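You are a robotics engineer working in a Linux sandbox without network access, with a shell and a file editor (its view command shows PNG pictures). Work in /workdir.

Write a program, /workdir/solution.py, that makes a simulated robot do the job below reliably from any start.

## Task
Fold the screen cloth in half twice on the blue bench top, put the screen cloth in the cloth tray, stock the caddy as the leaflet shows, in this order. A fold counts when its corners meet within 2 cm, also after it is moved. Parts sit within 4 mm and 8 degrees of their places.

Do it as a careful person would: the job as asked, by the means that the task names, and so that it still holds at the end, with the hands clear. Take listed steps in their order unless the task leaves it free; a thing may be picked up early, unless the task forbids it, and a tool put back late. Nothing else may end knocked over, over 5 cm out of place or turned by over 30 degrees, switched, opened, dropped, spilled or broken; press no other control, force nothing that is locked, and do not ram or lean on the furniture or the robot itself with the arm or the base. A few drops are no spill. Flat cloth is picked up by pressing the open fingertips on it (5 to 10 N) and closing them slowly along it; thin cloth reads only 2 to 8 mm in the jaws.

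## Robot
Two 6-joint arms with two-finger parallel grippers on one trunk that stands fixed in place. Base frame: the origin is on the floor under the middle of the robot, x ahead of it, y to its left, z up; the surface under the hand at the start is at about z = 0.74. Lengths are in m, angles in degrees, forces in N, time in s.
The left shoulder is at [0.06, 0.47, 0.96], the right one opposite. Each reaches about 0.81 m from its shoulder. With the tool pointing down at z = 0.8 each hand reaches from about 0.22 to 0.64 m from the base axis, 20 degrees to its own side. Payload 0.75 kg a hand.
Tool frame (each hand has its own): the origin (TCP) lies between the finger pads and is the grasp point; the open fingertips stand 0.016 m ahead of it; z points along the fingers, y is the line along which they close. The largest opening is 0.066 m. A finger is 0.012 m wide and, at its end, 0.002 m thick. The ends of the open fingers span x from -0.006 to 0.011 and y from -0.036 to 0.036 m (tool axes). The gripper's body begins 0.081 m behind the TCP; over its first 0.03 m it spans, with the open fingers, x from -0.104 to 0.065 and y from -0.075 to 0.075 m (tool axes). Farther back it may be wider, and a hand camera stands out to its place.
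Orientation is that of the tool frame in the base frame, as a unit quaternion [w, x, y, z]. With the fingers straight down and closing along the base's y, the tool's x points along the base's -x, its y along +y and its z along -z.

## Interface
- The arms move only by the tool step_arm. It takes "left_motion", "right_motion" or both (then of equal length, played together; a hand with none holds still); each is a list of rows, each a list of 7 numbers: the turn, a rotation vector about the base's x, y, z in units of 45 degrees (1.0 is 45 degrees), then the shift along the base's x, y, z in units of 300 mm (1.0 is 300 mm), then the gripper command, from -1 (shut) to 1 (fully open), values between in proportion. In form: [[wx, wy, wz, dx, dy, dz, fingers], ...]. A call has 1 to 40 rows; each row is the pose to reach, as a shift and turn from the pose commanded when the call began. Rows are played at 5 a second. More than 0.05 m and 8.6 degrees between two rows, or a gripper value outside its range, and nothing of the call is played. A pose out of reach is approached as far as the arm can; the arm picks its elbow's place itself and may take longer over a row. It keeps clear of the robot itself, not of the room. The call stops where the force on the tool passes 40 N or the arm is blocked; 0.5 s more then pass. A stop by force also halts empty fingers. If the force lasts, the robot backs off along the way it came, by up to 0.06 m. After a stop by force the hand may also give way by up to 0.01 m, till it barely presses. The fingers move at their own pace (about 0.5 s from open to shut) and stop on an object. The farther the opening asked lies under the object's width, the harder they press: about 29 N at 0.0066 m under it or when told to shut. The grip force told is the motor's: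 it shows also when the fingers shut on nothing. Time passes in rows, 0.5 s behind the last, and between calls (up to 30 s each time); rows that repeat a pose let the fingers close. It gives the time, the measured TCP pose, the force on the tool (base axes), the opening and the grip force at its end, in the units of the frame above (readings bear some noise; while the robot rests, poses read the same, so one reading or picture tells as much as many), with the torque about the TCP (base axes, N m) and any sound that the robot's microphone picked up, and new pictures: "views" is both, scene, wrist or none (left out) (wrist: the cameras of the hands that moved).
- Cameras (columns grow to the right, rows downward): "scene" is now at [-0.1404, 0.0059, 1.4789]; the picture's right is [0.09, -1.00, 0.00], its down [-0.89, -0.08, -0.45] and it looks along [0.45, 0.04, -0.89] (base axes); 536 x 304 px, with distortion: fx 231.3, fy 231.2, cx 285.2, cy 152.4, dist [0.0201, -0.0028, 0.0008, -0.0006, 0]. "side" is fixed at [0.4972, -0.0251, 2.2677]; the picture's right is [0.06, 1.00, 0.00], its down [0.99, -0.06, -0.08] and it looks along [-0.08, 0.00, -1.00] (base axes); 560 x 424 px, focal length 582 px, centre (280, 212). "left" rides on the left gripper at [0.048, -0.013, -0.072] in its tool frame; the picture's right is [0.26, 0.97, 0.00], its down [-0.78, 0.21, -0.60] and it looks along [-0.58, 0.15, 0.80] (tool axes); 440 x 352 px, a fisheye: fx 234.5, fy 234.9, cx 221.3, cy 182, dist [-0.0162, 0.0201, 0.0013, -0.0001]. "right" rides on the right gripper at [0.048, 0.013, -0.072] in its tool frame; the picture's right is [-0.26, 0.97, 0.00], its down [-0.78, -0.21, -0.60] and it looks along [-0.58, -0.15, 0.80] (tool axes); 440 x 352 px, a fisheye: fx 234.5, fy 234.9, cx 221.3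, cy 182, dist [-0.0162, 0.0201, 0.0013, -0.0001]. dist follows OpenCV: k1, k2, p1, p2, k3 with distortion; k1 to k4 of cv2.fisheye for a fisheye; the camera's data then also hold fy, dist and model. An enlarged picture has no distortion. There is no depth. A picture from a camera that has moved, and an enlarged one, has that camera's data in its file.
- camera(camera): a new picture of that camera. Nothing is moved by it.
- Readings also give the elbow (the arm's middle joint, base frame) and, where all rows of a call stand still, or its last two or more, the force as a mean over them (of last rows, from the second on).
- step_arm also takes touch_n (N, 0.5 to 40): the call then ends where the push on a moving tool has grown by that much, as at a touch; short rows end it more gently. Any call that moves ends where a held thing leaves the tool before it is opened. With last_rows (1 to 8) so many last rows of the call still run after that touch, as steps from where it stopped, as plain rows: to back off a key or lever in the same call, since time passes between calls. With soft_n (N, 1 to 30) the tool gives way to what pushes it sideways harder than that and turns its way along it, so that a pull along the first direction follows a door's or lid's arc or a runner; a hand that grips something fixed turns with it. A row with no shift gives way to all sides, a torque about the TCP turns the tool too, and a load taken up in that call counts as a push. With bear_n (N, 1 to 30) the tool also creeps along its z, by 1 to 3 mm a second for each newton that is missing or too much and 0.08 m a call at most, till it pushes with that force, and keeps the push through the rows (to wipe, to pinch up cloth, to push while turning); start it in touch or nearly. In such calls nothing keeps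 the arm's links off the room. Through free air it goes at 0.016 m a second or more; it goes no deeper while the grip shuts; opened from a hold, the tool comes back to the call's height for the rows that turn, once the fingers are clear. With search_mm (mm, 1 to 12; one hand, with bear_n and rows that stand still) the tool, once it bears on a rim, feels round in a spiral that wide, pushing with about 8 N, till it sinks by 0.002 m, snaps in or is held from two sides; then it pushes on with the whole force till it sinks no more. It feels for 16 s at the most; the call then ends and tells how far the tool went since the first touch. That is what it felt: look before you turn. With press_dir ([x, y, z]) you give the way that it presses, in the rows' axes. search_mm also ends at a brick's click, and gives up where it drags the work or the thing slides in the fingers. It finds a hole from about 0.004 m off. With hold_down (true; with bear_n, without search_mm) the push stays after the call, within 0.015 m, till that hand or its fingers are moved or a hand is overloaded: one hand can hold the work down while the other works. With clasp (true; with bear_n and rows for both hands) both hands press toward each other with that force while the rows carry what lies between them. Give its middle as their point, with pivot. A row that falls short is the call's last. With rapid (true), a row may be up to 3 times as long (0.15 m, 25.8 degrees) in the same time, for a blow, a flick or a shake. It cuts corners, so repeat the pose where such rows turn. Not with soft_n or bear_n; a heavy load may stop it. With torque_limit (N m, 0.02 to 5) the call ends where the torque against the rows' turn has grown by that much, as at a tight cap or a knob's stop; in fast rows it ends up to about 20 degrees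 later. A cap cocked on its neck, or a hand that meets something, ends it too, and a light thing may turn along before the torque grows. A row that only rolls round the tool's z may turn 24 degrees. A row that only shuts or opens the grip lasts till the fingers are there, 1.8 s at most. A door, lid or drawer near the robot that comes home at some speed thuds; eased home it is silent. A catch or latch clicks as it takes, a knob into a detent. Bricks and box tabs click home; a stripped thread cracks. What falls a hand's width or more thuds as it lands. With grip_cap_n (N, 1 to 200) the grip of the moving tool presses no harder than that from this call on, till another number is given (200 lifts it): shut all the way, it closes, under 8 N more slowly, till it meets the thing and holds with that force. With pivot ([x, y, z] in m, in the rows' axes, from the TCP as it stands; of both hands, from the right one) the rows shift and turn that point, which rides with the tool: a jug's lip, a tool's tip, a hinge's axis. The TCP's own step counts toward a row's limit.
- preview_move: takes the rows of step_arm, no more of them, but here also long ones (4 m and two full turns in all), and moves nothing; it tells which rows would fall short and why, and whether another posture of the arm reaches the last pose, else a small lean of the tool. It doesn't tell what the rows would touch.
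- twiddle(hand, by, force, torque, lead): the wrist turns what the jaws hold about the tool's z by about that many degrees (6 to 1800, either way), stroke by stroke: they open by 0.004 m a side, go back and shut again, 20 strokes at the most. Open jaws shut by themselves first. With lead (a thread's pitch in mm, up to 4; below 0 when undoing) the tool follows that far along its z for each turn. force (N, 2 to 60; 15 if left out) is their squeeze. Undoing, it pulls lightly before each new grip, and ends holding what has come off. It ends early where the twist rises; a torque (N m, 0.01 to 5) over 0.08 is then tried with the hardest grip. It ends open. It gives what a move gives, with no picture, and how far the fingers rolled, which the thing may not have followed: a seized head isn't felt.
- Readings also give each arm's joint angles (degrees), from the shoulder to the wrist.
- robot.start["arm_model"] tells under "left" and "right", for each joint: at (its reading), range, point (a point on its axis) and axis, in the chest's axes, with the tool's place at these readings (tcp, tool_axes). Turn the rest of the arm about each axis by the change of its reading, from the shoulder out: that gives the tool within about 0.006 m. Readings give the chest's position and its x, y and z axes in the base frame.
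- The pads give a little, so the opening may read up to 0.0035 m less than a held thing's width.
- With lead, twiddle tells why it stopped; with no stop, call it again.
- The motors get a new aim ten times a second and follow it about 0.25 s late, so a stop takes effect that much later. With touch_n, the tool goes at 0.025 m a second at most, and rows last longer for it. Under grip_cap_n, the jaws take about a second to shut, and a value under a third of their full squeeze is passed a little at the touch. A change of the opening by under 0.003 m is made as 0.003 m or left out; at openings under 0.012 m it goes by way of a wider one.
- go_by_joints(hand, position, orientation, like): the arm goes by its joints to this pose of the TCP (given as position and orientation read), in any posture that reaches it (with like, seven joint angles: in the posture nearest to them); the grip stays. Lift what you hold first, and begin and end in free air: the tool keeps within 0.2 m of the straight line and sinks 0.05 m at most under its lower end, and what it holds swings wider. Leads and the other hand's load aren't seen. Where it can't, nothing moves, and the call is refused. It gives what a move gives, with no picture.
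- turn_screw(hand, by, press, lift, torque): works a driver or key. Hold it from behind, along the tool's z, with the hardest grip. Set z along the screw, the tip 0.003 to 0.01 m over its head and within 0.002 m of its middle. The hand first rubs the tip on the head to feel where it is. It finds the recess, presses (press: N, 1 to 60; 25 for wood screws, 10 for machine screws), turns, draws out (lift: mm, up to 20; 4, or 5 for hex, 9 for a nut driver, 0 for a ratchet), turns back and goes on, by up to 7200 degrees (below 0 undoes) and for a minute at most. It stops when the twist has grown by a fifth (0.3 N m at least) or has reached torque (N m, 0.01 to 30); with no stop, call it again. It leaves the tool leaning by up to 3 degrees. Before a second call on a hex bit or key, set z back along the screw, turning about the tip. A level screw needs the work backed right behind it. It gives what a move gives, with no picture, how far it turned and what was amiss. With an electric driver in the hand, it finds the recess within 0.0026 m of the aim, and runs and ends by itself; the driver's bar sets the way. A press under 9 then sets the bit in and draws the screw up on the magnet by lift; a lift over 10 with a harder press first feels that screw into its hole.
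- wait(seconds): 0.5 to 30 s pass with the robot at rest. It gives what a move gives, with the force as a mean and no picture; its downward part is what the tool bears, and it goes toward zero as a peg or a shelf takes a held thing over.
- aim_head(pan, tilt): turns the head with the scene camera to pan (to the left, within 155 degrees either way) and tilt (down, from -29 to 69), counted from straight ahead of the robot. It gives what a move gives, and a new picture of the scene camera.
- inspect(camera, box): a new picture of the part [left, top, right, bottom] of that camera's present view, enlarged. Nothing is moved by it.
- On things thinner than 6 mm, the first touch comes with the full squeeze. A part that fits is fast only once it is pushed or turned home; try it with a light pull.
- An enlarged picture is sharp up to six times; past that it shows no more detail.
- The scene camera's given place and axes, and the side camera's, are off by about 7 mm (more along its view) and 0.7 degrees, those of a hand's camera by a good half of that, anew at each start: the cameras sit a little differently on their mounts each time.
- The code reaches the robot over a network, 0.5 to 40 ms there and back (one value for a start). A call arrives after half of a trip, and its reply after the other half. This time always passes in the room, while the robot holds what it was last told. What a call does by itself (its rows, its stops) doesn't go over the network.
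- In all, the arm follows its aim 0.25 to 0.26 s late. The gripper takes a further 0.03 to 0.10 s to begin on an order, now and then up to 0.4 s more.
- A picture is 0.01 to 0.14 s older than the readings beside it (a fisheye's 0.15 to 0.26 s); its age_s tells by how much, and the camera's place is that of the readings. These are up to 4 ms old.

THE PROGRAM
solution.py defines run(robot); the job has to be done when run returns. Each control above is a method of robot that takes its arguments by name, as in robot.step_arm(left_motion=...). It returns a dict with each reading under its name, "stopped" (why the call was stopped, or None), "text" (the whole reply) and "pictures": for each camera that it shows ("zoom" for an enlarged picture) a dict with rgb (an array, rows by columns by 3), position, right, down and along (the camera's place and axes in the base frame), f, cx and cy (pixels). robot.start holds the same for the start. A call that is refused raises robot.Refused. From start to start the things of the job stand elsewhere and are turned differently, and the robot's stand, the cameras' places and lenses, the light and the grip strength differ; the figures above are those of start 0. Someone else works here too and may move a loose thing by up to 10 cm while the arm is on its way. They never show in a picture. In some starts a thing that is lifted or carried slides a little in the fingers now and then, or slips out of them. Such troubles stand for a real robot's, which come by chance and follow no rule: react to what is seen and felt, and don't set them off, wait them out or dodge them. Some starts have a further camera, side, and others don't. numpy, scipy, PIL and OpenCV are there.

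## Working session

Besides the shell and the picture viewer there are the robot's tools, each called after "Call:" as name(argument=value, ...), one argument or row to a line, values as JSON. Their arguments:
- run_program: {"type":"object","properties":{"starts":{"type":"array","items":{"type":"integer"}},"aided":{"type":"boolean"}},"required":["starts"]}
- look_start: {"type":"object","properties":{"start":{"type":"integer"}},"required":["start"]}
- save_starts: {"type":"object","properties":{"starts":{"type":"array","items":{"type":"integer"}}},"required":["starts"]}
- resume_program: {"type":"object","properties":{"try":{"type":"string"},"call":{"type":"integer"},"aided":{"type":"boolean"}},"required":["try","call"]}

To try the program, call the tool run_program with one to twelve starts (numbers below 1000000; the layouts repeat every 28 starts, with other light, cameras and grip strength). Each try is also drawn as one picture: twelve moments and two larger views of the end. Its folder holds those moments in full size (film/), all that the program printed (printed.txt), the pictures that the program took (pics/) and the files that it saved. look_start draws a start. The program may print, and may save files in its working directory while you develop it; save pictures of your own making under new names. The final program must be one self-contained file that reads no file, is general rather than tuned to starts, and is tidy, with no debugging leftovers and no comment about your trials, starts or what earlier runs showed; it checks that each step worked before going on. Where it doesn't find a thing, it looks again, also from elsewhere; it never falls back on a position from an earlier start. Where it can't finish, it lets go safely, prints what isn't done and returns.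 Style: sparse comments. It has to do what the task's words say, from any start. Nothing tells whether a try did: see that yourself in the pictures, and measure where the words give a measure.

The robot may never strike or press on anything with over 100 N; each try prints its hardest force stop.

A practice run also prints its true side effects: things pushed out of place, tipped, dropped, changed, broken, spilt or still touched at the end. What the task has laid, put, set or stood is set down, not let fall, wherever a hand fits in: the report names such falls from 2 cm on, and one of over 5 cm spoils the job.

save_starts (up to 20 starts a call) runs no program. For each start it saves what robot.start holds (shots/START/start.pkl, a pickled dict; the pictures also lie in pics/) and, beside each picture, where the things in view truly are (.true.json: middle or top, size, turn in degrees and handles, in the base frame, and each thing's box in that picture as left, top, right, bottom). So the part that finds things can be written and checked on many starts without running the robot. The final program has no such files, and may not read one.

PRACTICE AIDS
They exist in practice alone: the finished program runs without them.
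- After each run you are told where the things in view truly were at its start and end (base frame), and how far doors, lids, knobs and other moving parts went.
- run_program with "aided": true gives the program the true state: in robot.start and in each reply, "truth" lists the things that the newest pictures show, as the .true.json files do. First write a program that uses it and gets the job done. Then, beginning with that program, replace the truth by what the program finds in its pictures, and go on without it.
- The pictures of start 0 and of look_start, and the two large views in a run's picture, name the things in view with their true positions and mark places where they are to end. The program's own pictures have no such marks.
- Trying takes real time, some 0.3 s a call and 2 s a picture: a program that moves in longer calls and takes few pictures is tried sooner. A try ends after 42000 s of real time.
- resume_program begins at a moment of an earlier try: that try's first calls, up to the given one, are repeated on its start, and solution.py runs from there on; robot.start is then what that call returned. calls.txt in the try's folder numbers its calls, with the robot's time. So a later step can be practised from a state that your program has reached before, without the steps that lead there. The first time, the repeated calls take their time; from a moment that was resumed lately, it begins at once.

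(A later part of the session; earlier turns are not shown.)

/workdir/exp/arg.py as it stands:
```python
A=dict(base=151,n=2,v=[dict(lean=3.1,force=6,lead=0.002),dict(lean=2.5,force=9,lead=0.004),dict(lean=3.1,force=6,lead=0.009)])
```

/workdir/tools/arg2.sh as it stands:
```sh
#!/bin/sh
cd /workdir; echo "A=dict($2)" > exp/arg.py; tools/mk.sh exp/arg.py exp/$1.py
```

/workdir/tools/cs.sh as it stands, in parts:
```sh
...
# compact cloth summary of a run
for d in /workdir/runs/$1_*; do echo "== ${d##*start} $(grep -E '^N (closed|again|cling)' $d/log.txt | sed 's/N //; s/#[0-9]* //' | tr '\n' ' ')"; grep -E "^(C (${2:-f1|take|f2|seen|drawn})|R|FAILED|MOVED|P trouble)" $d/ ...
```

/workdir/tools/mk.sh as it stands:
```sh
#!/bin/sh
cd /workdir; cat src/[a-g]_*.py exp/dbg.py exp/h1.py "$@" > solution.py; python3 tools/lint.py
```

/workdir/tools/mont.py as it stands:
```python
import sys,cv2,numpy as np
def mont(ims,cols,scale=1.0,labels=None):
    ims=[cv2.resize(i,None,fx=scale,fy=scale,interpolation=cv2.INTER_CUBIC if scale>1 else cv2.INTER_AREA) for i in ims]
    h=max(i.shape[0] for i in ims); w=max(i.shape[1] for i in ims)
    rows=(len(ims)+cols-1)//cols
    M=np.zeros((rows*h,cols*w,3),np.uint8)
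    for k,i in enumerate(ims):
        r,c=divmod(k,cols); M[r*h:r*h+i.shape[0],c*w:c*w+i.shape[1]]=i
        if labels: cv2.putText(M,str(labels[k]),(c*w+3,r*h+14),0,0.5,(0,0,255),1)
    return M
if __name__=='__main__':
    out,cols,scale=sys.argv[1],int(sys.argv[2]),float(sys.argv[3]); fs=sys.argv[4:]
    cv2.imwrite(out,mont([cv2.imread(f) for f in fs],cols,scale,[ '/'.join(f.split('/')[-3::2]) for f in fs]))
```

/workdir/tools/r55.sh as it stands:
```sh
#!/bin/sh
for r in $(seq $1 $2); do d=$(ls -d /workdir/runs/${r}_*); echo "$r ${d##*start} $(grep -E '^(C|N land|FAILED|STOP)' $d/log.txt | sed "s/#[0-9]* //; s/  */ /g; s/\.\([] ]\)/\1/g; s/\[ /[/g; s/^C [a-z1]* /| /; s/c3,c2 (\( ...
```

Call:
resume_program(
  try="150_start355",
  call=61,
  aided=true,
)

```text
start 355: the program ran to its end; ended at 120 s after 16 calls; force stops 0; side effects: cs cloth is still touched; picture: runs/152_start355/film.png
truly, at the start (base frame, m): screen cloth middle [0.407, 0.12, 0.741], its own corners [[0.243, 0.253, 0.741], [0.273, -0.043, 0.741], [0.57, -0.008, 0.742], [0.539, 0.279, 0.741]], 100% lying open; blue bench top top [0.585, 0.075, 0.74], turned -90.0 degrees; cloth tray inside top [0.435, 0.41, 0.744], turned -90.0 degrees; cleaning caddy middle [0.554, -0.308, 0.754], turned -65.0 degrees; solvent bottle middle [0.398, -0.307, 0.793], turned 50.0 degrees; screen spray middle [0.264, -0.337, 0.794], turned -171.0 degrees; finger cot tube middle [0.329, -0.388, 0.775], turned 166.0 degrees; air blower middle [0.293, -0.264, 0.794], turned 148.0 degrees; swab tube middle [0.291, -0.1, 0.783], turned -156.0 degrees; lens brush middle [0.447, -0.135, 0.78], turned -152.0 degrees; inspection torch middle [0.368, -0.442, 0.782], turned 43.0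 degrees; sticker tub middle [0.385, -0.114, 0.769], turned -142.0 degrees
truly, at the end (base frame, m): screen cloth middle [0.363, 0.102, 0.76], its own corners [[0.466, 0.223, 0.741], [0.246, 0.132, 0.803], [0.248, 0.13, 0.799], [0.484, 0.204, 0.742]], 46% lying open; blue bench top top [0.585, 0.075, 0.74], turned -90.0 degrees; cloth tray inside top [0.435, 0.41, 0.744], turned -90.0 degrees; cleaning caddy middle [0.554, -0.308, 0.754], turned -65.0 degrees; solvent bottle middle [0.398, -0.307, 0.793], turned 50.0 degrees; screen spray middle [0.264, -0.337, 0.794], turned -171.0 degrees; finger cot tube middle [0.329, -0.388, 0.775], turned 166.0 degrees; air blower middle [0.293, -0.264, 0.794], turned 148.0 degrees; swab tube middle [0.291, -0.1, 0.783], turned -156.0 degrees; lens brush middle [0.447, -0.135, 0.78], turned -152.0 degrees; inspection torch middle [0.368, -0.442, 0.782], turned 43.0 degrees; sticker tub middle [0.385, -0.114, 0.769], turned -142.0 degrees; cloth tray middle [0.435, 0.41, 0.752], turned -90.0 degrees
```

Call:
resume_program(
  try="150_start348",
  call=59,
  aided=true,
)

```text
start 348: the program ran to its end; ended at 127 s after 20 calls; force stops 0; side effects: cs cloth is still touched; picture: runs/153_start348/film.png
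truly, at the start (base frame, m): screen cloth middle [0.349, 0.152, 0.741], its own corners [[0.192, 0.293, 0.741], [0.207, -0.004, 0.741], [0.505, 0.016, 0.742], [0.488, 0.304, 0.741]], 100% lying open; blue bench top top [0.535, 0.125, 0.74], turned -90.0 degrees; cloth tray inside top [0.385, 0.46, 0.744], turned -90.0 degrees; cleaning caddy middle [0.508, -0.132, 0.754], turned -95.0 degrees; solvent bottle middle [0.233, -0.319, 0.793], turned -108.0 degrees; screen spray middle [0.429, -0.371, 0.794], turned -19.0 degrees; finger cot tube middle [0.327, -0.307, 0.775], turned -68.0 degrees; air blower middle [0.236, -0.238, 0.794], turned 32.0 degrees; swab tube middle [0.372, -0.219, 0.783], turned -176.0 degrees; lens brush middle [0.336, -0.16, 0.78], turned -105.0 degrees; inspection torch middle [0.222, -0.15, 0.782], turned -155.0 degrees; sticker tub middle [0.344, -0.044, 0.769], turned -70.0 degrees; leaflet middle [0.711, -0.135, 0.873], turned -91.0 degrees; cloth tray middle [0.385, 0.46, 0.752], turned -90.0 degrees
truly, at the end (base frame, m): screen cloth middle [0.393, 0.116, 0.758], its own corners [[0.537, 0.188, 0.743], [0.287, 0.185, 0.802], [0.288, 0.179, 0.799], [0.535, 0.181, 0.741]], 47% lying open; blue bench top top [0.535, 0.125, 0.74], turned -90.0 degrees; cloth tray inside top [0.385, 0.46, 0.744], turned -90.0 degrees; cleaning caddy middle [0.508, -0.132, 0.754], turned -95.0 degrees; solvent bottle middle [0.233, -0.319, 0.793], turned -108.0 degrees; screen spray middle [0.429, -0.371, 0.794], turned -19.0 degrees; finger cot tube middle [0.327, -0.307, 0.775], turned -68.0 degrees; air blower middle [0.236, -0.238, 0.794], turned 32.0 degrees; swab tube middle [0.372, -0.219, 0.783], turned -176.0 degrees; lens brush middle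 [0.336, -0.16, 0.78], turned -105.0 degrees; inspection torch middle [0.222, -0.15, 0.782], turned -155.0 degrees; sticker tub middle [0.344, -0.044, 0.769], turned -70.0 degrees; cloth tray middle [0.385, 0.46, 0.752], turned -90.0 degrees
```

Call:
resume_program(
  try="150_start355",
  call=61,
  aided=true,
)

```text
start 355: the program ran to its end; ended at 120 s after 17 calls; force stops 0; side effects: cs cloth is still touched; picture: runs/154_start355/film.png
truly, at the start (base frame, m): screen cloth middle [0.407, 0.12, 0.741], its own corners [[0.243, 0.253, 0.741], [0.273, -0.043, 0.741], [0.57, -0.008, 0.742], [0.539, 0.279, 0.741]], 100% lying open; blue bench top top [0.585, 0.075, 0.74], turned -90.0 degrees; cloth tray inside top [0.435, 0.41, 0.744], turned -90.0 degrees; cleaning caddy middle [0.554, -0.308, 0.754], turned -65.0 degrees; solvent bottle middle [0.398, -0.307, 0.793], turned 50.0 degrees; screen spray middle [0.264, -0.337, 0.794], turned -171.0 degrees; finger cot tube middle [0.329, -0.388, 0.775], turned 166.0 degrees; air blower middle [0.293, -0.264, 0.794], turned 148.0 degrees; swab tube middle [0.291, -0.1, 0.783], turned -156.0 degrees; lens brush middle [0.447, -0.135, 0.78], turned -152.0 degrees; inspection torch middle [0.368, -0.442, 0.782], turned 43.0 degrees; sticker tub middle [0.385, -0.114, 0.769], turned -142.0 degrees
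truly, at the end (base frame, m): screen cloth middle [0.369, 0.095, 0.758], its own corners [[0.49, 0.203, 0.743], [0.245, 0.132, 0.801], [0.247, 0.126, 0.798], [0.49, 0.197, 0.741]], 46% lying open; blue bench top top [0.585, 0.075, 0.74], turned -90.0 degrees; cloth tray inside top [0.435, 0.41, 0.744], turned -90.0 degrees; cleaning caddy middle [0.554, -0.308, 0.754], turned -65.0 degrees; solvent bottle middle [0.398, -0.307, 0.793], turned 50.0 degrees; screen spray middle [0.264, -0.337, 0.794], turned -171.0 degrees; finger cot tube middle [0.329, -0.388, 0.775], turned 166.0 degrees; air blower middle [0.293, -0.264, 0.794], turned 148.0 degrees; swab tube middle [0.291, -0.1, 0.783], turned -156.0 degrees; lens brush middle [0.447, -0.135, 0.78], turned -152.0 degrees; inspection torch middle [0.368, -0.442, 0.782], turned 43.0 degrees; sticker tub middle [0.385, -0.114, 0.769], turned -142.0 degrees; cloth tray middle [0.435, 0.41, 0.752], turned -90.0 degrees
```

Call:
resume_program(
  try="150_start348",
  call=59,
  aided=true,
)

```text
start 348: the program ran to its end; ended at 118 s after 16 calls; force stops 0; side effects: cs cloth is still touched; picture: runs/155_start348/film.png
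truly, at the start (base frame, m): screen cloth middle [0.349, 0.152, 0.741], its own corners [[0.192, 0.293, 0.741], [0.207, -0.004, 0.741], [0.505, 0.016, 0.742], [0.488, 0.304, 0.741]], 100% lying open; blue bench top top [0.535, 0.125, 0.74], turned -90.0 degrees; cloth tray inside top [0.385, 0.46, 0.744], turned -90.0 degrees; cleaning caddy middle [0.508, -0.132, 0.754], turned -95.0 degrees; solvent bottle middle [0.233, -0.319, 0.793], turned -108.0 degrees; screen spray middle [0.429, -0.371, 0.794], turned -19.0 degrees; finger cot tube middle [0.327, -0.307, 0.775], turned -68.0 degrees; air blower middle [0.236, -0.238, 0.794], turned 32.0 degrees; swab tube middle [0.372, -0.219, 0.783], turned -176.0 degrees; lens brush middle [0.336, -0.16, 0.78], turned -105.0 degrees; inspection torch middle [0.222, -0.15, 0.782], turned -155.0 degrees; sticker tub middle [0.344, -0.044, 0.769], turned -70.0 degrees; leaflet middle [0.711, -0.135, 0.873], turned -91.0 degrees; cloth tray middle [0.385, 0.46, 0.752], turned -90.0 degrees
truly, at the end (base frame, m): screen cloth middle [0.392, 0.12, 0.759], its own corners [[0.531, 0.2, 0.741], [0.29, 0.185, 0.804], [0.291, 0.179, 0.798], [0.534, 0.185, 0.742]], 46% lying open; blue bench top top [0.535, 0.125, 0.74], turned -90.0 degrees; cloth tray inside top [0.385, 0.46, 0.744], turned -90.0 degrees; cleaning caddy middle [0.508, -0.132, 0.754], turned -95.0 degrees; solvent bottle middle [0.233, -0.319, 0.793], turned -108.0 degrees; screen spray middle [0.429, -0.371, 0.794], turned -19.0 degrees; finger cot tube middle [0.327, -0.307, 0.775], turned -68.0 degrees; air blower middle [0.236, -0.238, 0.794], turned 32.0 degrees; swab tube middle [0.372, -0.219, 0.783], turned -176.0 degrees; lens brush middle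 [0.336, -0.16, 0.78], turned -105.0 degrees; inspection torch middle [0.222, -0.15, 0.782], turned -155.0 degrees; sticker tub middle [0.344, -0.044, 0.769], turned -70.0 degrees; cloth tray middle [0.385, 0.46, 0.752], turned -90.0 degrees
```

Call:
resume_program(
  try="150_start355",
  call=61,
  aided=true,
)

```text
start 355: the program ran to its end; ended at 119 s after 16 calls; force stops 0; side effects: cs cloth is still touched; picture: runs/156_start355/film.png
truly, at the start (base frame, m): screen cloth middle [0.407, 0.12, 0.741], its own corners [[0.243, 0.253, 0.741], [0.273, -0.043, 0.741], [0.57, -0.008, 0.742], [0.539, 0.279, 0.741]], 100% lying open; blue bench top top [0.585, 0.075, 0.74], turned -90.0 degrees; cloth tray inside top [0.435, 0.41, 0.744], turned -90.0 degrees; cleaning caddy middle [0.554, -0.308, 0.754], turned -65.0 degrees; solvent bottle middle [0.398, -0.307, 0.793], turned 50.0 degrees; screen spray middle [0.264, -0.337, 0.794], turned -171.0 degrees; finger cot tube middle [0.329, -0.388, 0.775], turned 166.0 degrees; air blower middle [0.293, -0.264, 0.794], turned 148.0 degrees; swab tube middle [0.291, -0.1, 0.783], turned -156.0 degrees; lens brush middle [0.447, -0.135, 0.78], turned -152.0 degrees; inspection torch middle [0.368, -0.442, 0.782], turned 43.0 degrees; sticker tub middle [0.385, -0.114, 0.769], turned -142.0 degrees
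truly, at the end (base frame, m): screen cloth middle [0.369, 0.098, 0.759], its own corners [[0.485, 0.207, 0.743], [0.252, 0.133, 0.802], [0.253, 0.131, 0.8], [0.488, 0.2, 0.742]], 45% lying open; blue bench top top [0.585, 0.075, 0.74], turned -90.0 degrees; cloth tray inside top [0.435, 0.41, 0.744], turned -90.0 degrees; cleaning caddy middle [0.554, -0.308, 0.754], turned -65.0 degrees; solvent bottle middle [0.398, -0.307, 0.793], turned 50.0 degrees; screen spray middle [0.264, -0.337, 0.794], turned -171.0 degrees; finger cot tube middle [0.329, -0.388, 0.775], turned 166.0 degrees; air blower middle [0.293, -0.264, 0.794], turned 148.0 degrees; swab tube middle [0.291, -0.1, 0.783], turned -156.0 degrees; lens brush middle [0.447, -0.135, 0.78], turned -152.0 degrees; inspection torch middle [0.368, -0.442, 0.782], turned 43.0 degrees; sticker tub middle [0.385, -0.114, 0.769], turned -142.0 degrees; cloth tray middle [0.435, 0.41, 0.752], turned -90.0 degrees
```

```bash
cd /workdir && tools/r55.sh 151 156
```

```text
151 348  [-6.5 3.7] None 4.1 3.2 | (3 8 2) (2 7 2) <147 65>  | (-6 18 -1) (0 7 5) <144 67> 5.3 5.3 [21.4 -3.6] | (-7 21 -1) (-1 7 5) <144 67>  | (-7 21 -1) (-1 7 5) <119 68> 5.0 
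152 355  [-4.6 4.4] -4.3 4.3 3.5 | (5 5 2) (3 7 2) <148 61>  | (-11 24 -1) (-1 1 4) <146 63> 3.9 3.9 [19.3 -3.8] | (-11 24 -1) (-0 3 3) <146 63>  | (-11 24 -1) (-1 3 4) <74 59> 3.9 
153 348  [-5.1 3.3] None 3.9 2.7 | (3 8 2) (3 6 2) <147 65>  | (2 9 2) (0 7 4) <143 67> 7.6 7.8 [23.6 -3.6] | (2 9 1) (-1 6 4) <143 67>  | (2 7 2) (-1 6 3) <123 59> 4.3 
154 355  [-4.7 3.2] -4.3 4.2 3.0 | (5 5 2) (4 7 2) <148 61>  | (2 6 2) (-0 5 3) <144 64> 5.9 5.9 [18.9 -2.9] | (2 6 2) (-1 7 4) <144 64>  | (2 6 2) (-0 6 3) <78 51> 5.1 
155 348  [-6.6 3.7] None 4.1 3.2 | (3 8 2) (2 6 2) <147 65>  | (0 10 0) (0 7 6) <145 66> 5.2 5.2 [28.5 -3.8] | (-3 15 -1) (-2 6 6) <145 66>  | (-3 15 -1) (-1 6 6) <122 63> 4.9 
156 355  [-4.9 5.7] -4.8 4.4 3.6 | (5 5 2) (3 7 2) <148 61>  | (-2 8 1) (-1 3 3) <147 63> 4.3 4.3 [26.1 -5 ] | (-2 8 1) (-0 2 2) <147 63>  | (-1 8 1) (-0 2 2) <77 54> 3.9 
```

```bash
cd /workdir && tools/arg2.sh e55 "lean=2.7,force=8,lead=0.008"
```

```text
(no output)
```

Call:
resume_program(
  try="150_start348",
  call=59,
  aided=true,
)

```text
start 348: the program ran to its end; ended at 120 s after 17 calls; force stops 0; side effects: cs cloth is still touched; picture: runs/157_start348/film.png
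truly, at the start (base frame, m): screen cloth middle [0.349, 0.152, 0.741], its own corners [[0.192, 0.293, 0.741], [0.207, -0.004, 0.741], [0.505, 0.016, 0.742], [0.488, 0.304, 0.741]], 100% lying open; blue bench top top [0.535, 0.125, 0.74], turned -90.0 degrees; cloth tray inside top [0.385, 0.46, 0.744], turned -90.0 degrees; cleaning caddy middle [0.508, -0.132, 0.754], turned -95.0 degrees; solvent bottle middle [0.233, -0.319, 0.793], turned -108.0 degrees; screen spray middle [0.429, -0.371, 0.794], turned -19.0 degrees; finger cot tube middle [0.327, -0.307, 0.775], turned -68.0 degrees; air blower middle [0.236, -0.238, 0.794], turned 32.0 degrees; swab tube middle [0.372, -0.219, 0.783], turned -176.0 degrees; lens brush middle [0.336, -0.16, 0.78], turned -105.0 degrees; inspection torch middle [0.222, -0.15, 0.782], turned -155.0 degrees; sticker tub middle [0.344, -0.044, 0.769], turned -70.0 degrees; leaflet middle [0.711, -0.135, 0.873], turned -91.0 degrees; cloth tray middle [0.385, 0.46, 0.752], turned -90.0 degrees
truly, at the end (base frame, m): screen cloth middle [0.391, 0.121, 0.76], its own corners [[0.529, 0.203, 0.741], [0.288, 0.186, 0.804], [0.289, 0.179, 0.799], [0.533, 0.187, 0.742]], 45% lying open; blue bench top top [0.535, 0.125, 0.74], turned -90.0 degrees; cloth tray inside top [0.385, 0.46, 0.744], turned -90.0 degrees; cleaning caddy middle [0.508, -0.132, 0.754], turned -95.0 degrees; solvent bottle middle [0.233, -0.319, 0.793], turned -108.0 degrees; screen spray middle [0.429, -0.371, 0.794], turned -19.0 degrees; finger cot tube middle [0.327, -0.307, 0.775], turned -68.0 degrees; air blower middle [0.236, -0.238, 0.794], turned 32.0 degrees; swab tube middle [0.372, -0.219, 0.783], turned -176.0 degrees; lens brush middle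 [0.336, -0.16, 0.78], turned -105.0 degrees; inspection torch middle [0.222, -0.15, 0.782], turned -155.0 degrees; sticker tub middle [0.344, -0.044, 0.769], turned -70.0 degrees; cloth tray middle [0.385, 0.46, 0.752], turned -90.0 degrees
```

Call:
resume_program(
  try="113_start340",
  call=87,
  aided=true,
)

```text
start 340: the program ran to its end; ended at 171 s after 17 calls; force stops 0; side effects: cs cloth is still touched; picture: runs/158_start340/film.png
truly, at the start (base frame, m): screen cloth middle [0.408, 0.162, 0.741], its own corners [[0.249, 0.301, 0.741], [0.268, 0.004, 0.741], [0.566, 0.028, 0.742], [0.545, 0.316, 0.741]], 100% lying open; blue bench top top [0.535, 0.125, 0.74], turned -90.0 degrees; cloth tray inside top [0.385, 0.46, 0.744], turned -90.0 degrees; cleaning caddy middle [0.465, -0.237, 0.754], turned -92.0 degrees; solvent bottle middle [0.212, -0.112, 0.793], turned -21.0 degrees; screen spray middle [0.48, -0.032, 0.794], turned -90.0 degrees; finger cot tube middle [0.293, -0.414, 0.775], turned 147.0 degrees; air blower middle [0.338, -0.203, 0.794], turned -84.0 degrees; swab tube middle [0.289, -0.329, 0.783], turned 60.0 degrees; lens brush middle [0.314, -0.14, 0.78], turned -93.0 degrees; inspection torch middle [0.256, -0.038, 0.782], turned 156.0 degrees; sticker tub middle [0.225, -0.371, 0.769], turned -43.0 degrees; cloth tray middle [0.385, 0.46, 0.752], turned -90.0 degrees
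truly, at the end (base frame, m): screen cloth middle [0.357, 0.078, 0.758], its own corners [[0.454, 0.206, 0.742], [0.238, 0.091, 0.808], [0.24, 0.09, 0.801], [0.458, 0.197, 0.741]], 46% lying open; blue bench top top [0.535, 0.125, 0.74], turned -90.0 degrees; cloth tray inside top [0.385, 0.46, 0.744], turned -90.0 degrees; cleaning caddy middle [0.465, -0.237, 0.754], turned -92.0 degrees; solvent bottle middle [0.212, -0.112, 0.793], turned -21.0 degrees; screen spray middle [0.574, -0.401, 0.794], turned -128.0 degrees; finger cot tube middle [0.293, -0.414, 0.775], turned 147.0 degrees; air blower middle [0.338, -0.203, 0.794], turned -84.0 degrees; swab tube middle [0.289, -0.329, 0.783], turned 60.0 degrees; lens brush middle [0.314, -0.14, 0.78], turned -93.0 degrees; inspection torch middle [0.249, -0.042, 0.783], turned 155.0 degrees; sticker tub middle [0.225, -0.371, 0.769], turned -43.0 degrees; cloth tray middle [0.385, 0.46, 0.752], turned -90.0 degrees; leaflet middle [0.702, -0.089, 0.873], turned -78.0 degrees
```

Call:
resume_program(
  try="113_start343",
  call=66,
  aided=true,
)

```text
start 343: the program ran to its end; ended at 123 s after 16 calls; force stops 0; side effects: cs cloth is still touched; picture: runs/159_start343/film.png
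truly, at the start (base frame, m): screen cloth middle [0.418, 0.014, 0.741], its own corners [[0.25, 0.142, 0.741], [0.289, -0.153, 0.741], [0.584, -0.109, 0.742], [0.545, 0.177, 0.741]], 100% lying open; blue bench top top [0.535, -0.025, 0.74], turned -90.0 degrees; cloth tray inside top [0.385, 0.31, 0.744], turned -90.0 degrees; cleaning caddy middle [0.491, -0.402, 0.754], turned -100.0 degrees; solvent bottle middle [0.251, -0.336, 0.793], turned -157.0 degrees; screen spray middle [0.341, -0.402, 0.794], turned 72.0 degrees; finger cot tube middle [0.331, -0.223, 0.775], turned -139.0 degrees; air blower middle [0.351, -0.326, 0.794], turned -103.0 degrees; swab tube middle [0.206, -0.4, 0.783], turned 161.0 degrees; lens brush middle [0.498, -0.223, 0.78], turned -71.0 degrees; inspection torch middle [0.243, -0.488, 0.782], turned -122.0 degrees; sticker tub middle [0.27, -0.187, 0.769], turned 3.0 degrees; cloth tray middle [0.385, 0.31, 0.752], turned -90.0 degrees; leaflet middle [0.755, -0.314, 0.873], turned -88.0 degrees
truly, at the end (base frame, m): screen cloth middle [0.398, 0.084, 0.759], its own corners [[0.545, 0.145, 0.741], [0.3, 0.158, 0.805], [0.301, 0.156, 0.8], [0.528, 0.127, 0.741]], 45% lying open; blue bench top top [0.535, -0.025, 0.74], turned -90.0 degrees; cloth tray inside top [0.385, 0.31, 0.744], turned -90.0 degrees; cleaning caddy middle [0.491, -0.402, 0.754], turned -100.0 degrees; solvent bottle middle [0.251, -0.336, 0.793], turned -157.0 degrees; screen spray middle [0.341, -0.402, 0.794], turned 72.0 degrees; finger cot tube middle [0.331, -0.223, 0.775], turned -139.0 degrees; air blower middle [0.351, -0.326, 0.794], turned -103.0 degrees; swab tube middle [0.206, -0.4, 0.783], turned 161.0 degrees; lens brush middle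 [0.498, -0.223, 0.78], turned -71.0 degrees; inspection torch middle [0.243, -0.488, 0.782], turned -122.0 degrees; sticker tub middle [0.27, -0.187, 0.769], turned 3.0 degrees; cloth tray middle [0.385, 0.31, 0.752], turned -90.0 degrees
```

Call:
resume_program(
  try="113_start339",
  call=63,
  aided=true,
)

```text
start 339: the program ran to its end; ended at 119 s after 16 calls; force stops 0; side effects: cs cloth is still touched; picture: runs/160_start339/film.png
truly, at the start (base frame, m): screen cloth middle [0.457, 0.018, 0.741], its own corners [[0.303, 0.163, 0.741], [0.311, -0.135, 0.741], [0.61, -0.122, 0.742], [0.6, 0.167, 0.741]], 100% lying open; blue bench top top [0.585, -0.025, 0.74], turned -90.0 degrees; cloth tray inside top [0.435, 0.31, 0.744], turned -90.0 degrees; cleaning caddy middle [0.546, -0.325, 0.754], turned -91.0 degrees; solvent bottle middle [0.39, -0.497, 0.793], turned -140.0 degrees; screen spray middle [0.364, -0.224, 0.794], turned -172.0 degrees; finger cot tube middle [0.261, -0.328, 0.775], turned -76.0 degrees; air blower middle [0.297, -0.207, 0.794], turned 120.0 degrees; swab tube middle [0.429, -0.283, 0.783], turned -7.0 degrees; lens brush middle [0.446, -0.42, 0.78], turned -14.0 degrees; inspection torch middle [0.323, -0.293, 0.782], turned -31.0 degrees; sticker tub middle [0.348, -0.408, 0.769], turned 25.0 degrees; cloth tray middle [0.435, 0.31, 0.752], turned -90.0 degrees
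truly, at the end (base frame, m): screen cloth middle [0.396, 0.087, 0.76], its own corners [[0.537, 0.157, 0.741], [0.3, 0.16, 0.806], [0.301, 0.158, 0.798], [0.545, 0.137, 0.742]], 45% lying open; blue bench top top [0.585, -0.025, 0.74], turned -90.0 degrees; cloth tray inside top [0.435, 0.31, 0.744], turned -90.0 degrees; cleaning caddy middle [0.546, -0.325, 0.754], turned -91.0 degrees; solvent bottle middle [0.39, -0.497, 0.793], turned -140.0 degrees; screen spray middle [0.364, -0.224, 0.794], turned -172.0 degrees; finger cot tube middle [0.261, -0.328, 0.775], turned -76.0 degrees; air blower middle [0.297, -0.207, 0.794], turned 120.0 degrees; swab tube middle [0.429, -0.283, 0.783], turned -7.0 degrees; lens brush middle [0.446, -0.42, 0.78], turned -14.0 degrees; inspection torch middle [0.323, -0.293, 0.782], turned -31.0 degrees; sticker tub middle [0.348, -0.408, 0.769], turned 25.0 degrees; cloth tray middle [0.435, 0.31, 0.752], turned -90.0 degrees
```

```bash
cd /workdir && tools/r55.sh 157 160; grep -E "^(C (f2|tap|first|far)|STOP|SHORT|P trouble)" runs/150_start358/log.txt | head -5; for s in 352 354 359; do grep -n -B7 -A1 "P trouble" runs/150_start$s/log.txt | cut -c1-190; done
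```

```text
157 348  [-5.4 3.6] None 4.1 3.2 | (3 8 2) (2 7 2) <147 65>  | (-1 11 0) (-1 7 5) <145 66> 5.0 5.0 [25.9 -4.5] | (-5 17 -1) (-1 7 5) <145 66>  | (-4 16 -1) (-1 7 5) <121 65> 4.8 
158 340  [-6 5.7] None 3.3 2.7 | (1 9 1) (1 2 2) <146 60>  | (0 10 1) (-1 2 8) <143 61> 5.8 5.8 [23.5 -4 ] | (0 10 1) (-1 2 7) <143 61>  | (0 10 1) (-1 2 7) <64 61> 4.9 
159 343  [-5.1 3.6] None 3.8 3.1 | (18 19 0) (2 2 2) <132 50>  | (17 19 0) (-1 2 6) <129 52> 5.2 5.2 [26 -3.8] | (17 19 0) (-1 2 6) <129 52>  | (16 19 0) (-1 2 5) <118 49> 4.9 
160 339  [-4.4 2.5] None 4.2 3.3 | (2 10 1) (1 3 2) <148 60>  | (-8 21 -1) (-1 2 7) <148 60> 4.6 4.6 [24.1 -2.7] | (-8 21 -1) (-0 3 8) <148 60>  | (-9 20 -1) (-1 2 8) <133 59> 4.4 
C far #87 (-2 13 0) (-1 -0 -1) c3,c2 (132 53) (36 65) [136.9  65.5] [131.8  65. ]
C f2 #100 (2 8 1) (5 4 18) (8 -7 22) max 27 top 34 c3 (132 53 0) 
C tap #108 (2 8 2) (6 4 18) (9 -6 22) max 26 top 35 c3 (132 53 0) 
C first #112 (2 8 2) (6 4 18) (9 -6 22) max 26 top 35 c3 (132 53 0) [142.3  61.7] [ -3.  -22.8]
C tap #119 (2 8 2) (14 6 13) (16 -9 13) max 25 top 39 c3 (132 53 0) 
32-N parts #144 caddy 0.15 [ 1. -0.] 0.73/2 0.79/2 0.69/3 0.79/2 0.87/3 0.66/4 0.80/1 0.73/1
33-N --- #144 screen spray [50.1  0. ] 12.0 12.0
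34-P stand #146 [-0.9 -0.8  0. ] 0.60 0.67 
35-N others #146 0.69/1 0.85/0 0.86/1 0.73/1 0.90/1 0.82/4 0.62/2 0.51/4
36-P down #148 [ 0.4  0.4 -0.2] 0.71 
37-N gap #149 30.0 18.3
38-STOP call 150 stopped in row 5 (right hand): the held thing left the tool; the commanded pose is now the measured one
39:P trouble #150 an arm was held up on its way true [-247.8  162.5] z-29 t0
40-N parts #156 caddy 0.19 [ 2. -0.] 0.71/2 0.80/2 0.69/2 0.80/1 0.87/3 0.66/4 0.81/1 0.76/1
61-P left #204 [-1.2  0.5  3.1] 0.61 0.59 true [-0.1  0.3] z-24 t0
62-N --- #204 solvent bottle [62. 45.] 5.5 4.8
63-P stand #206 [2.  3.4 0. ] 0.34 0.66 
64-N others #206 0.67/4 0.70/15 0.86/10 0.37/67 0.43/24 0.75/8 0.56/10
65-P down #208 [-2.7 -1.4  3.4] 0.71 
66-N gap #210 35.7 19.5
67-SHORT call 211 , approached as far as the arm can: row 12 (row 12: the arm can't take that pose from this posture; short by 0.016 m and 5.0 degrees)
68:P trouble #211 an arm was held up on its way true [-162.4 -165.3] z89 t0
69-P held #213 [ 1.1 -1.1  1. ] [0.2 1.5] 65 65 67 63 46 66 26 24 26 true [-190.4 -173.3] z88 t1
164-P over #301 [ 1.3  0.6 11.4] true [-0.8 -0.5] z10 t1
165-N rings #303 [ 18.8  20.8  12.5  12.5  45.8  47.9  97.9 100. ]
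166-P slid #303 [ 2.6  1.1 -1.8] 0.46 true [-1.8 -1.5] z5 t0
167-P held #305 [-0.   0.  -0.4] [-4.1 -3.9] 55 55 54 57 56 28 45 42 22 true [0.2 0.5] z96 t6
168-N rings #305 [  0.   25.    0.    0.   56.2 100.  100.  100. ]
169-N rings #307 [16.7 16.7 16.7 12.5 56.2 54.2 97.9 97.9]
170-P slid #307 [ 2.6  1.  -1.6] 0.46 true [-1.8  0.5] z9 t0
171:P trouble #307 the inspection torch does not go into its hole true [-1.8  0.5] z9 t0
172-P held #309 [-0.1 -0.1 -0.1] [-2.9 -4.9] 58 54 52 53 54 27 33 31 24 true [-177.8    2.5] z97 t6
```

```bash
cd /workdir
sed -n 6,53p src/c_room.py; F=""; for s in 348 349 351 353 356 358; do n=$(grep -m1 "N cling" runs/150_start$s/log.txt | sed 's/.*#\([0-9]*\).*/\1/'); F="$F runs/150_start$s/s_$(printf %03d $n)r.png"; done; python3 tools/mont.py v/a.png 3 0.9 $F; sed -n 87,96p runs/150_start358/calls.txt | tr '\n' ';'
```

```text
FINGER = np.array([[TIP, 0.006, 0.002], [-0.007, 0.013, 0.012], [-0.027, 0.020, 0.022], [-0.037, 0.024, 0.026],
                   [-0.050, 0.030, 0.028], [-0.075, 0.022, 0.028]])
BODY = {hand: np.vstack([block([-0.022, -0.077, -0.074], [0.022, 0.077, -0.074]),
                         block([-0.037, -0.077, -0.094], [0.033, 0.077, -0.094]),
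                         block([0.041, y - 0.014, -0.097], [0.069, y + 0.014, -0.069], 0.028),
                         block([-0.115, -0.022, -0.14], [-0.06, 0.022, -0.097], 0.028),
                         *[at(0.037 * toward(np.arange(0, 360, 45)), z) for z in (-0.12, -0.15, -0.18)]])
        for hand, y in zip(HANDS, (-0.016, 0.016))}


def finger_points(side, gap):
    levels = np.arange(TIP, -0.076, -0.0113)
    wide, thick = (np.interp(-levels, -FINGER[:, 0], FINGER[:, k]) for k in (1, 2))
    return np.vstack([np.c_[PAD_X + x * wide, side * (gap / 2 + y * thick), levels]
                      for x, y in ((-1, 0.2), (-1, 1), (0, 1), (1, 1), (1, 0.2))])


def hand_points(hand, gap):
    """Points on the hand's outside, in its tool frame."""
    return np.vstack([finger_points(-1, gap), finger_points(1, gap), BODY[hand]])


class Solid:
    """An upright box with rounded corners; without sides it is a cylinder."""

    def __init__(self, centre, top, sides=(0, 0), radius=0.0, angle=0.0):
        self.centre, self.top, self.angle = np.array(centre[:2], float), top, angle
        self.half, self.radius = np.array(sides) / 2, radius

    def distance(self, points):
        out = np.abs(spun(points[..., :2] - self.centre, -self.angle)) - self.half
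        beside = norm(np.maximum(out, 0)) + np.minimum(out.max(-1), 0) - self.radius
        above = points[..., 2] - self.top
        return np.hypot(np.maximum(beside, 0), np.maximum(above, 0)) + np.minimum(np.maximum(beside, above), 0)


TRUNK = Solid((0, 0), 0.84, (0.36, 1.4))


def clearance(points, solids):
    return min([0.1] + [solid.distance(points).min() for solid in solids])


def swept(hand, poses, gap):
    points = hand_points(hand, gap)
    return np.vstack([points @ axes(pose).T + pose[:3] for pose in poses])


87 152.9 s camera;88 153.0 s inspect;89 155.6 s step_arm;90 156.7 s step_arm;91 158.3 s step_arm;92 159.8 s step_arm;93 161.6 s step_arm;94 161.6 s camera;95 163.4 s step_arm;96 165.4 s step_arm;
```

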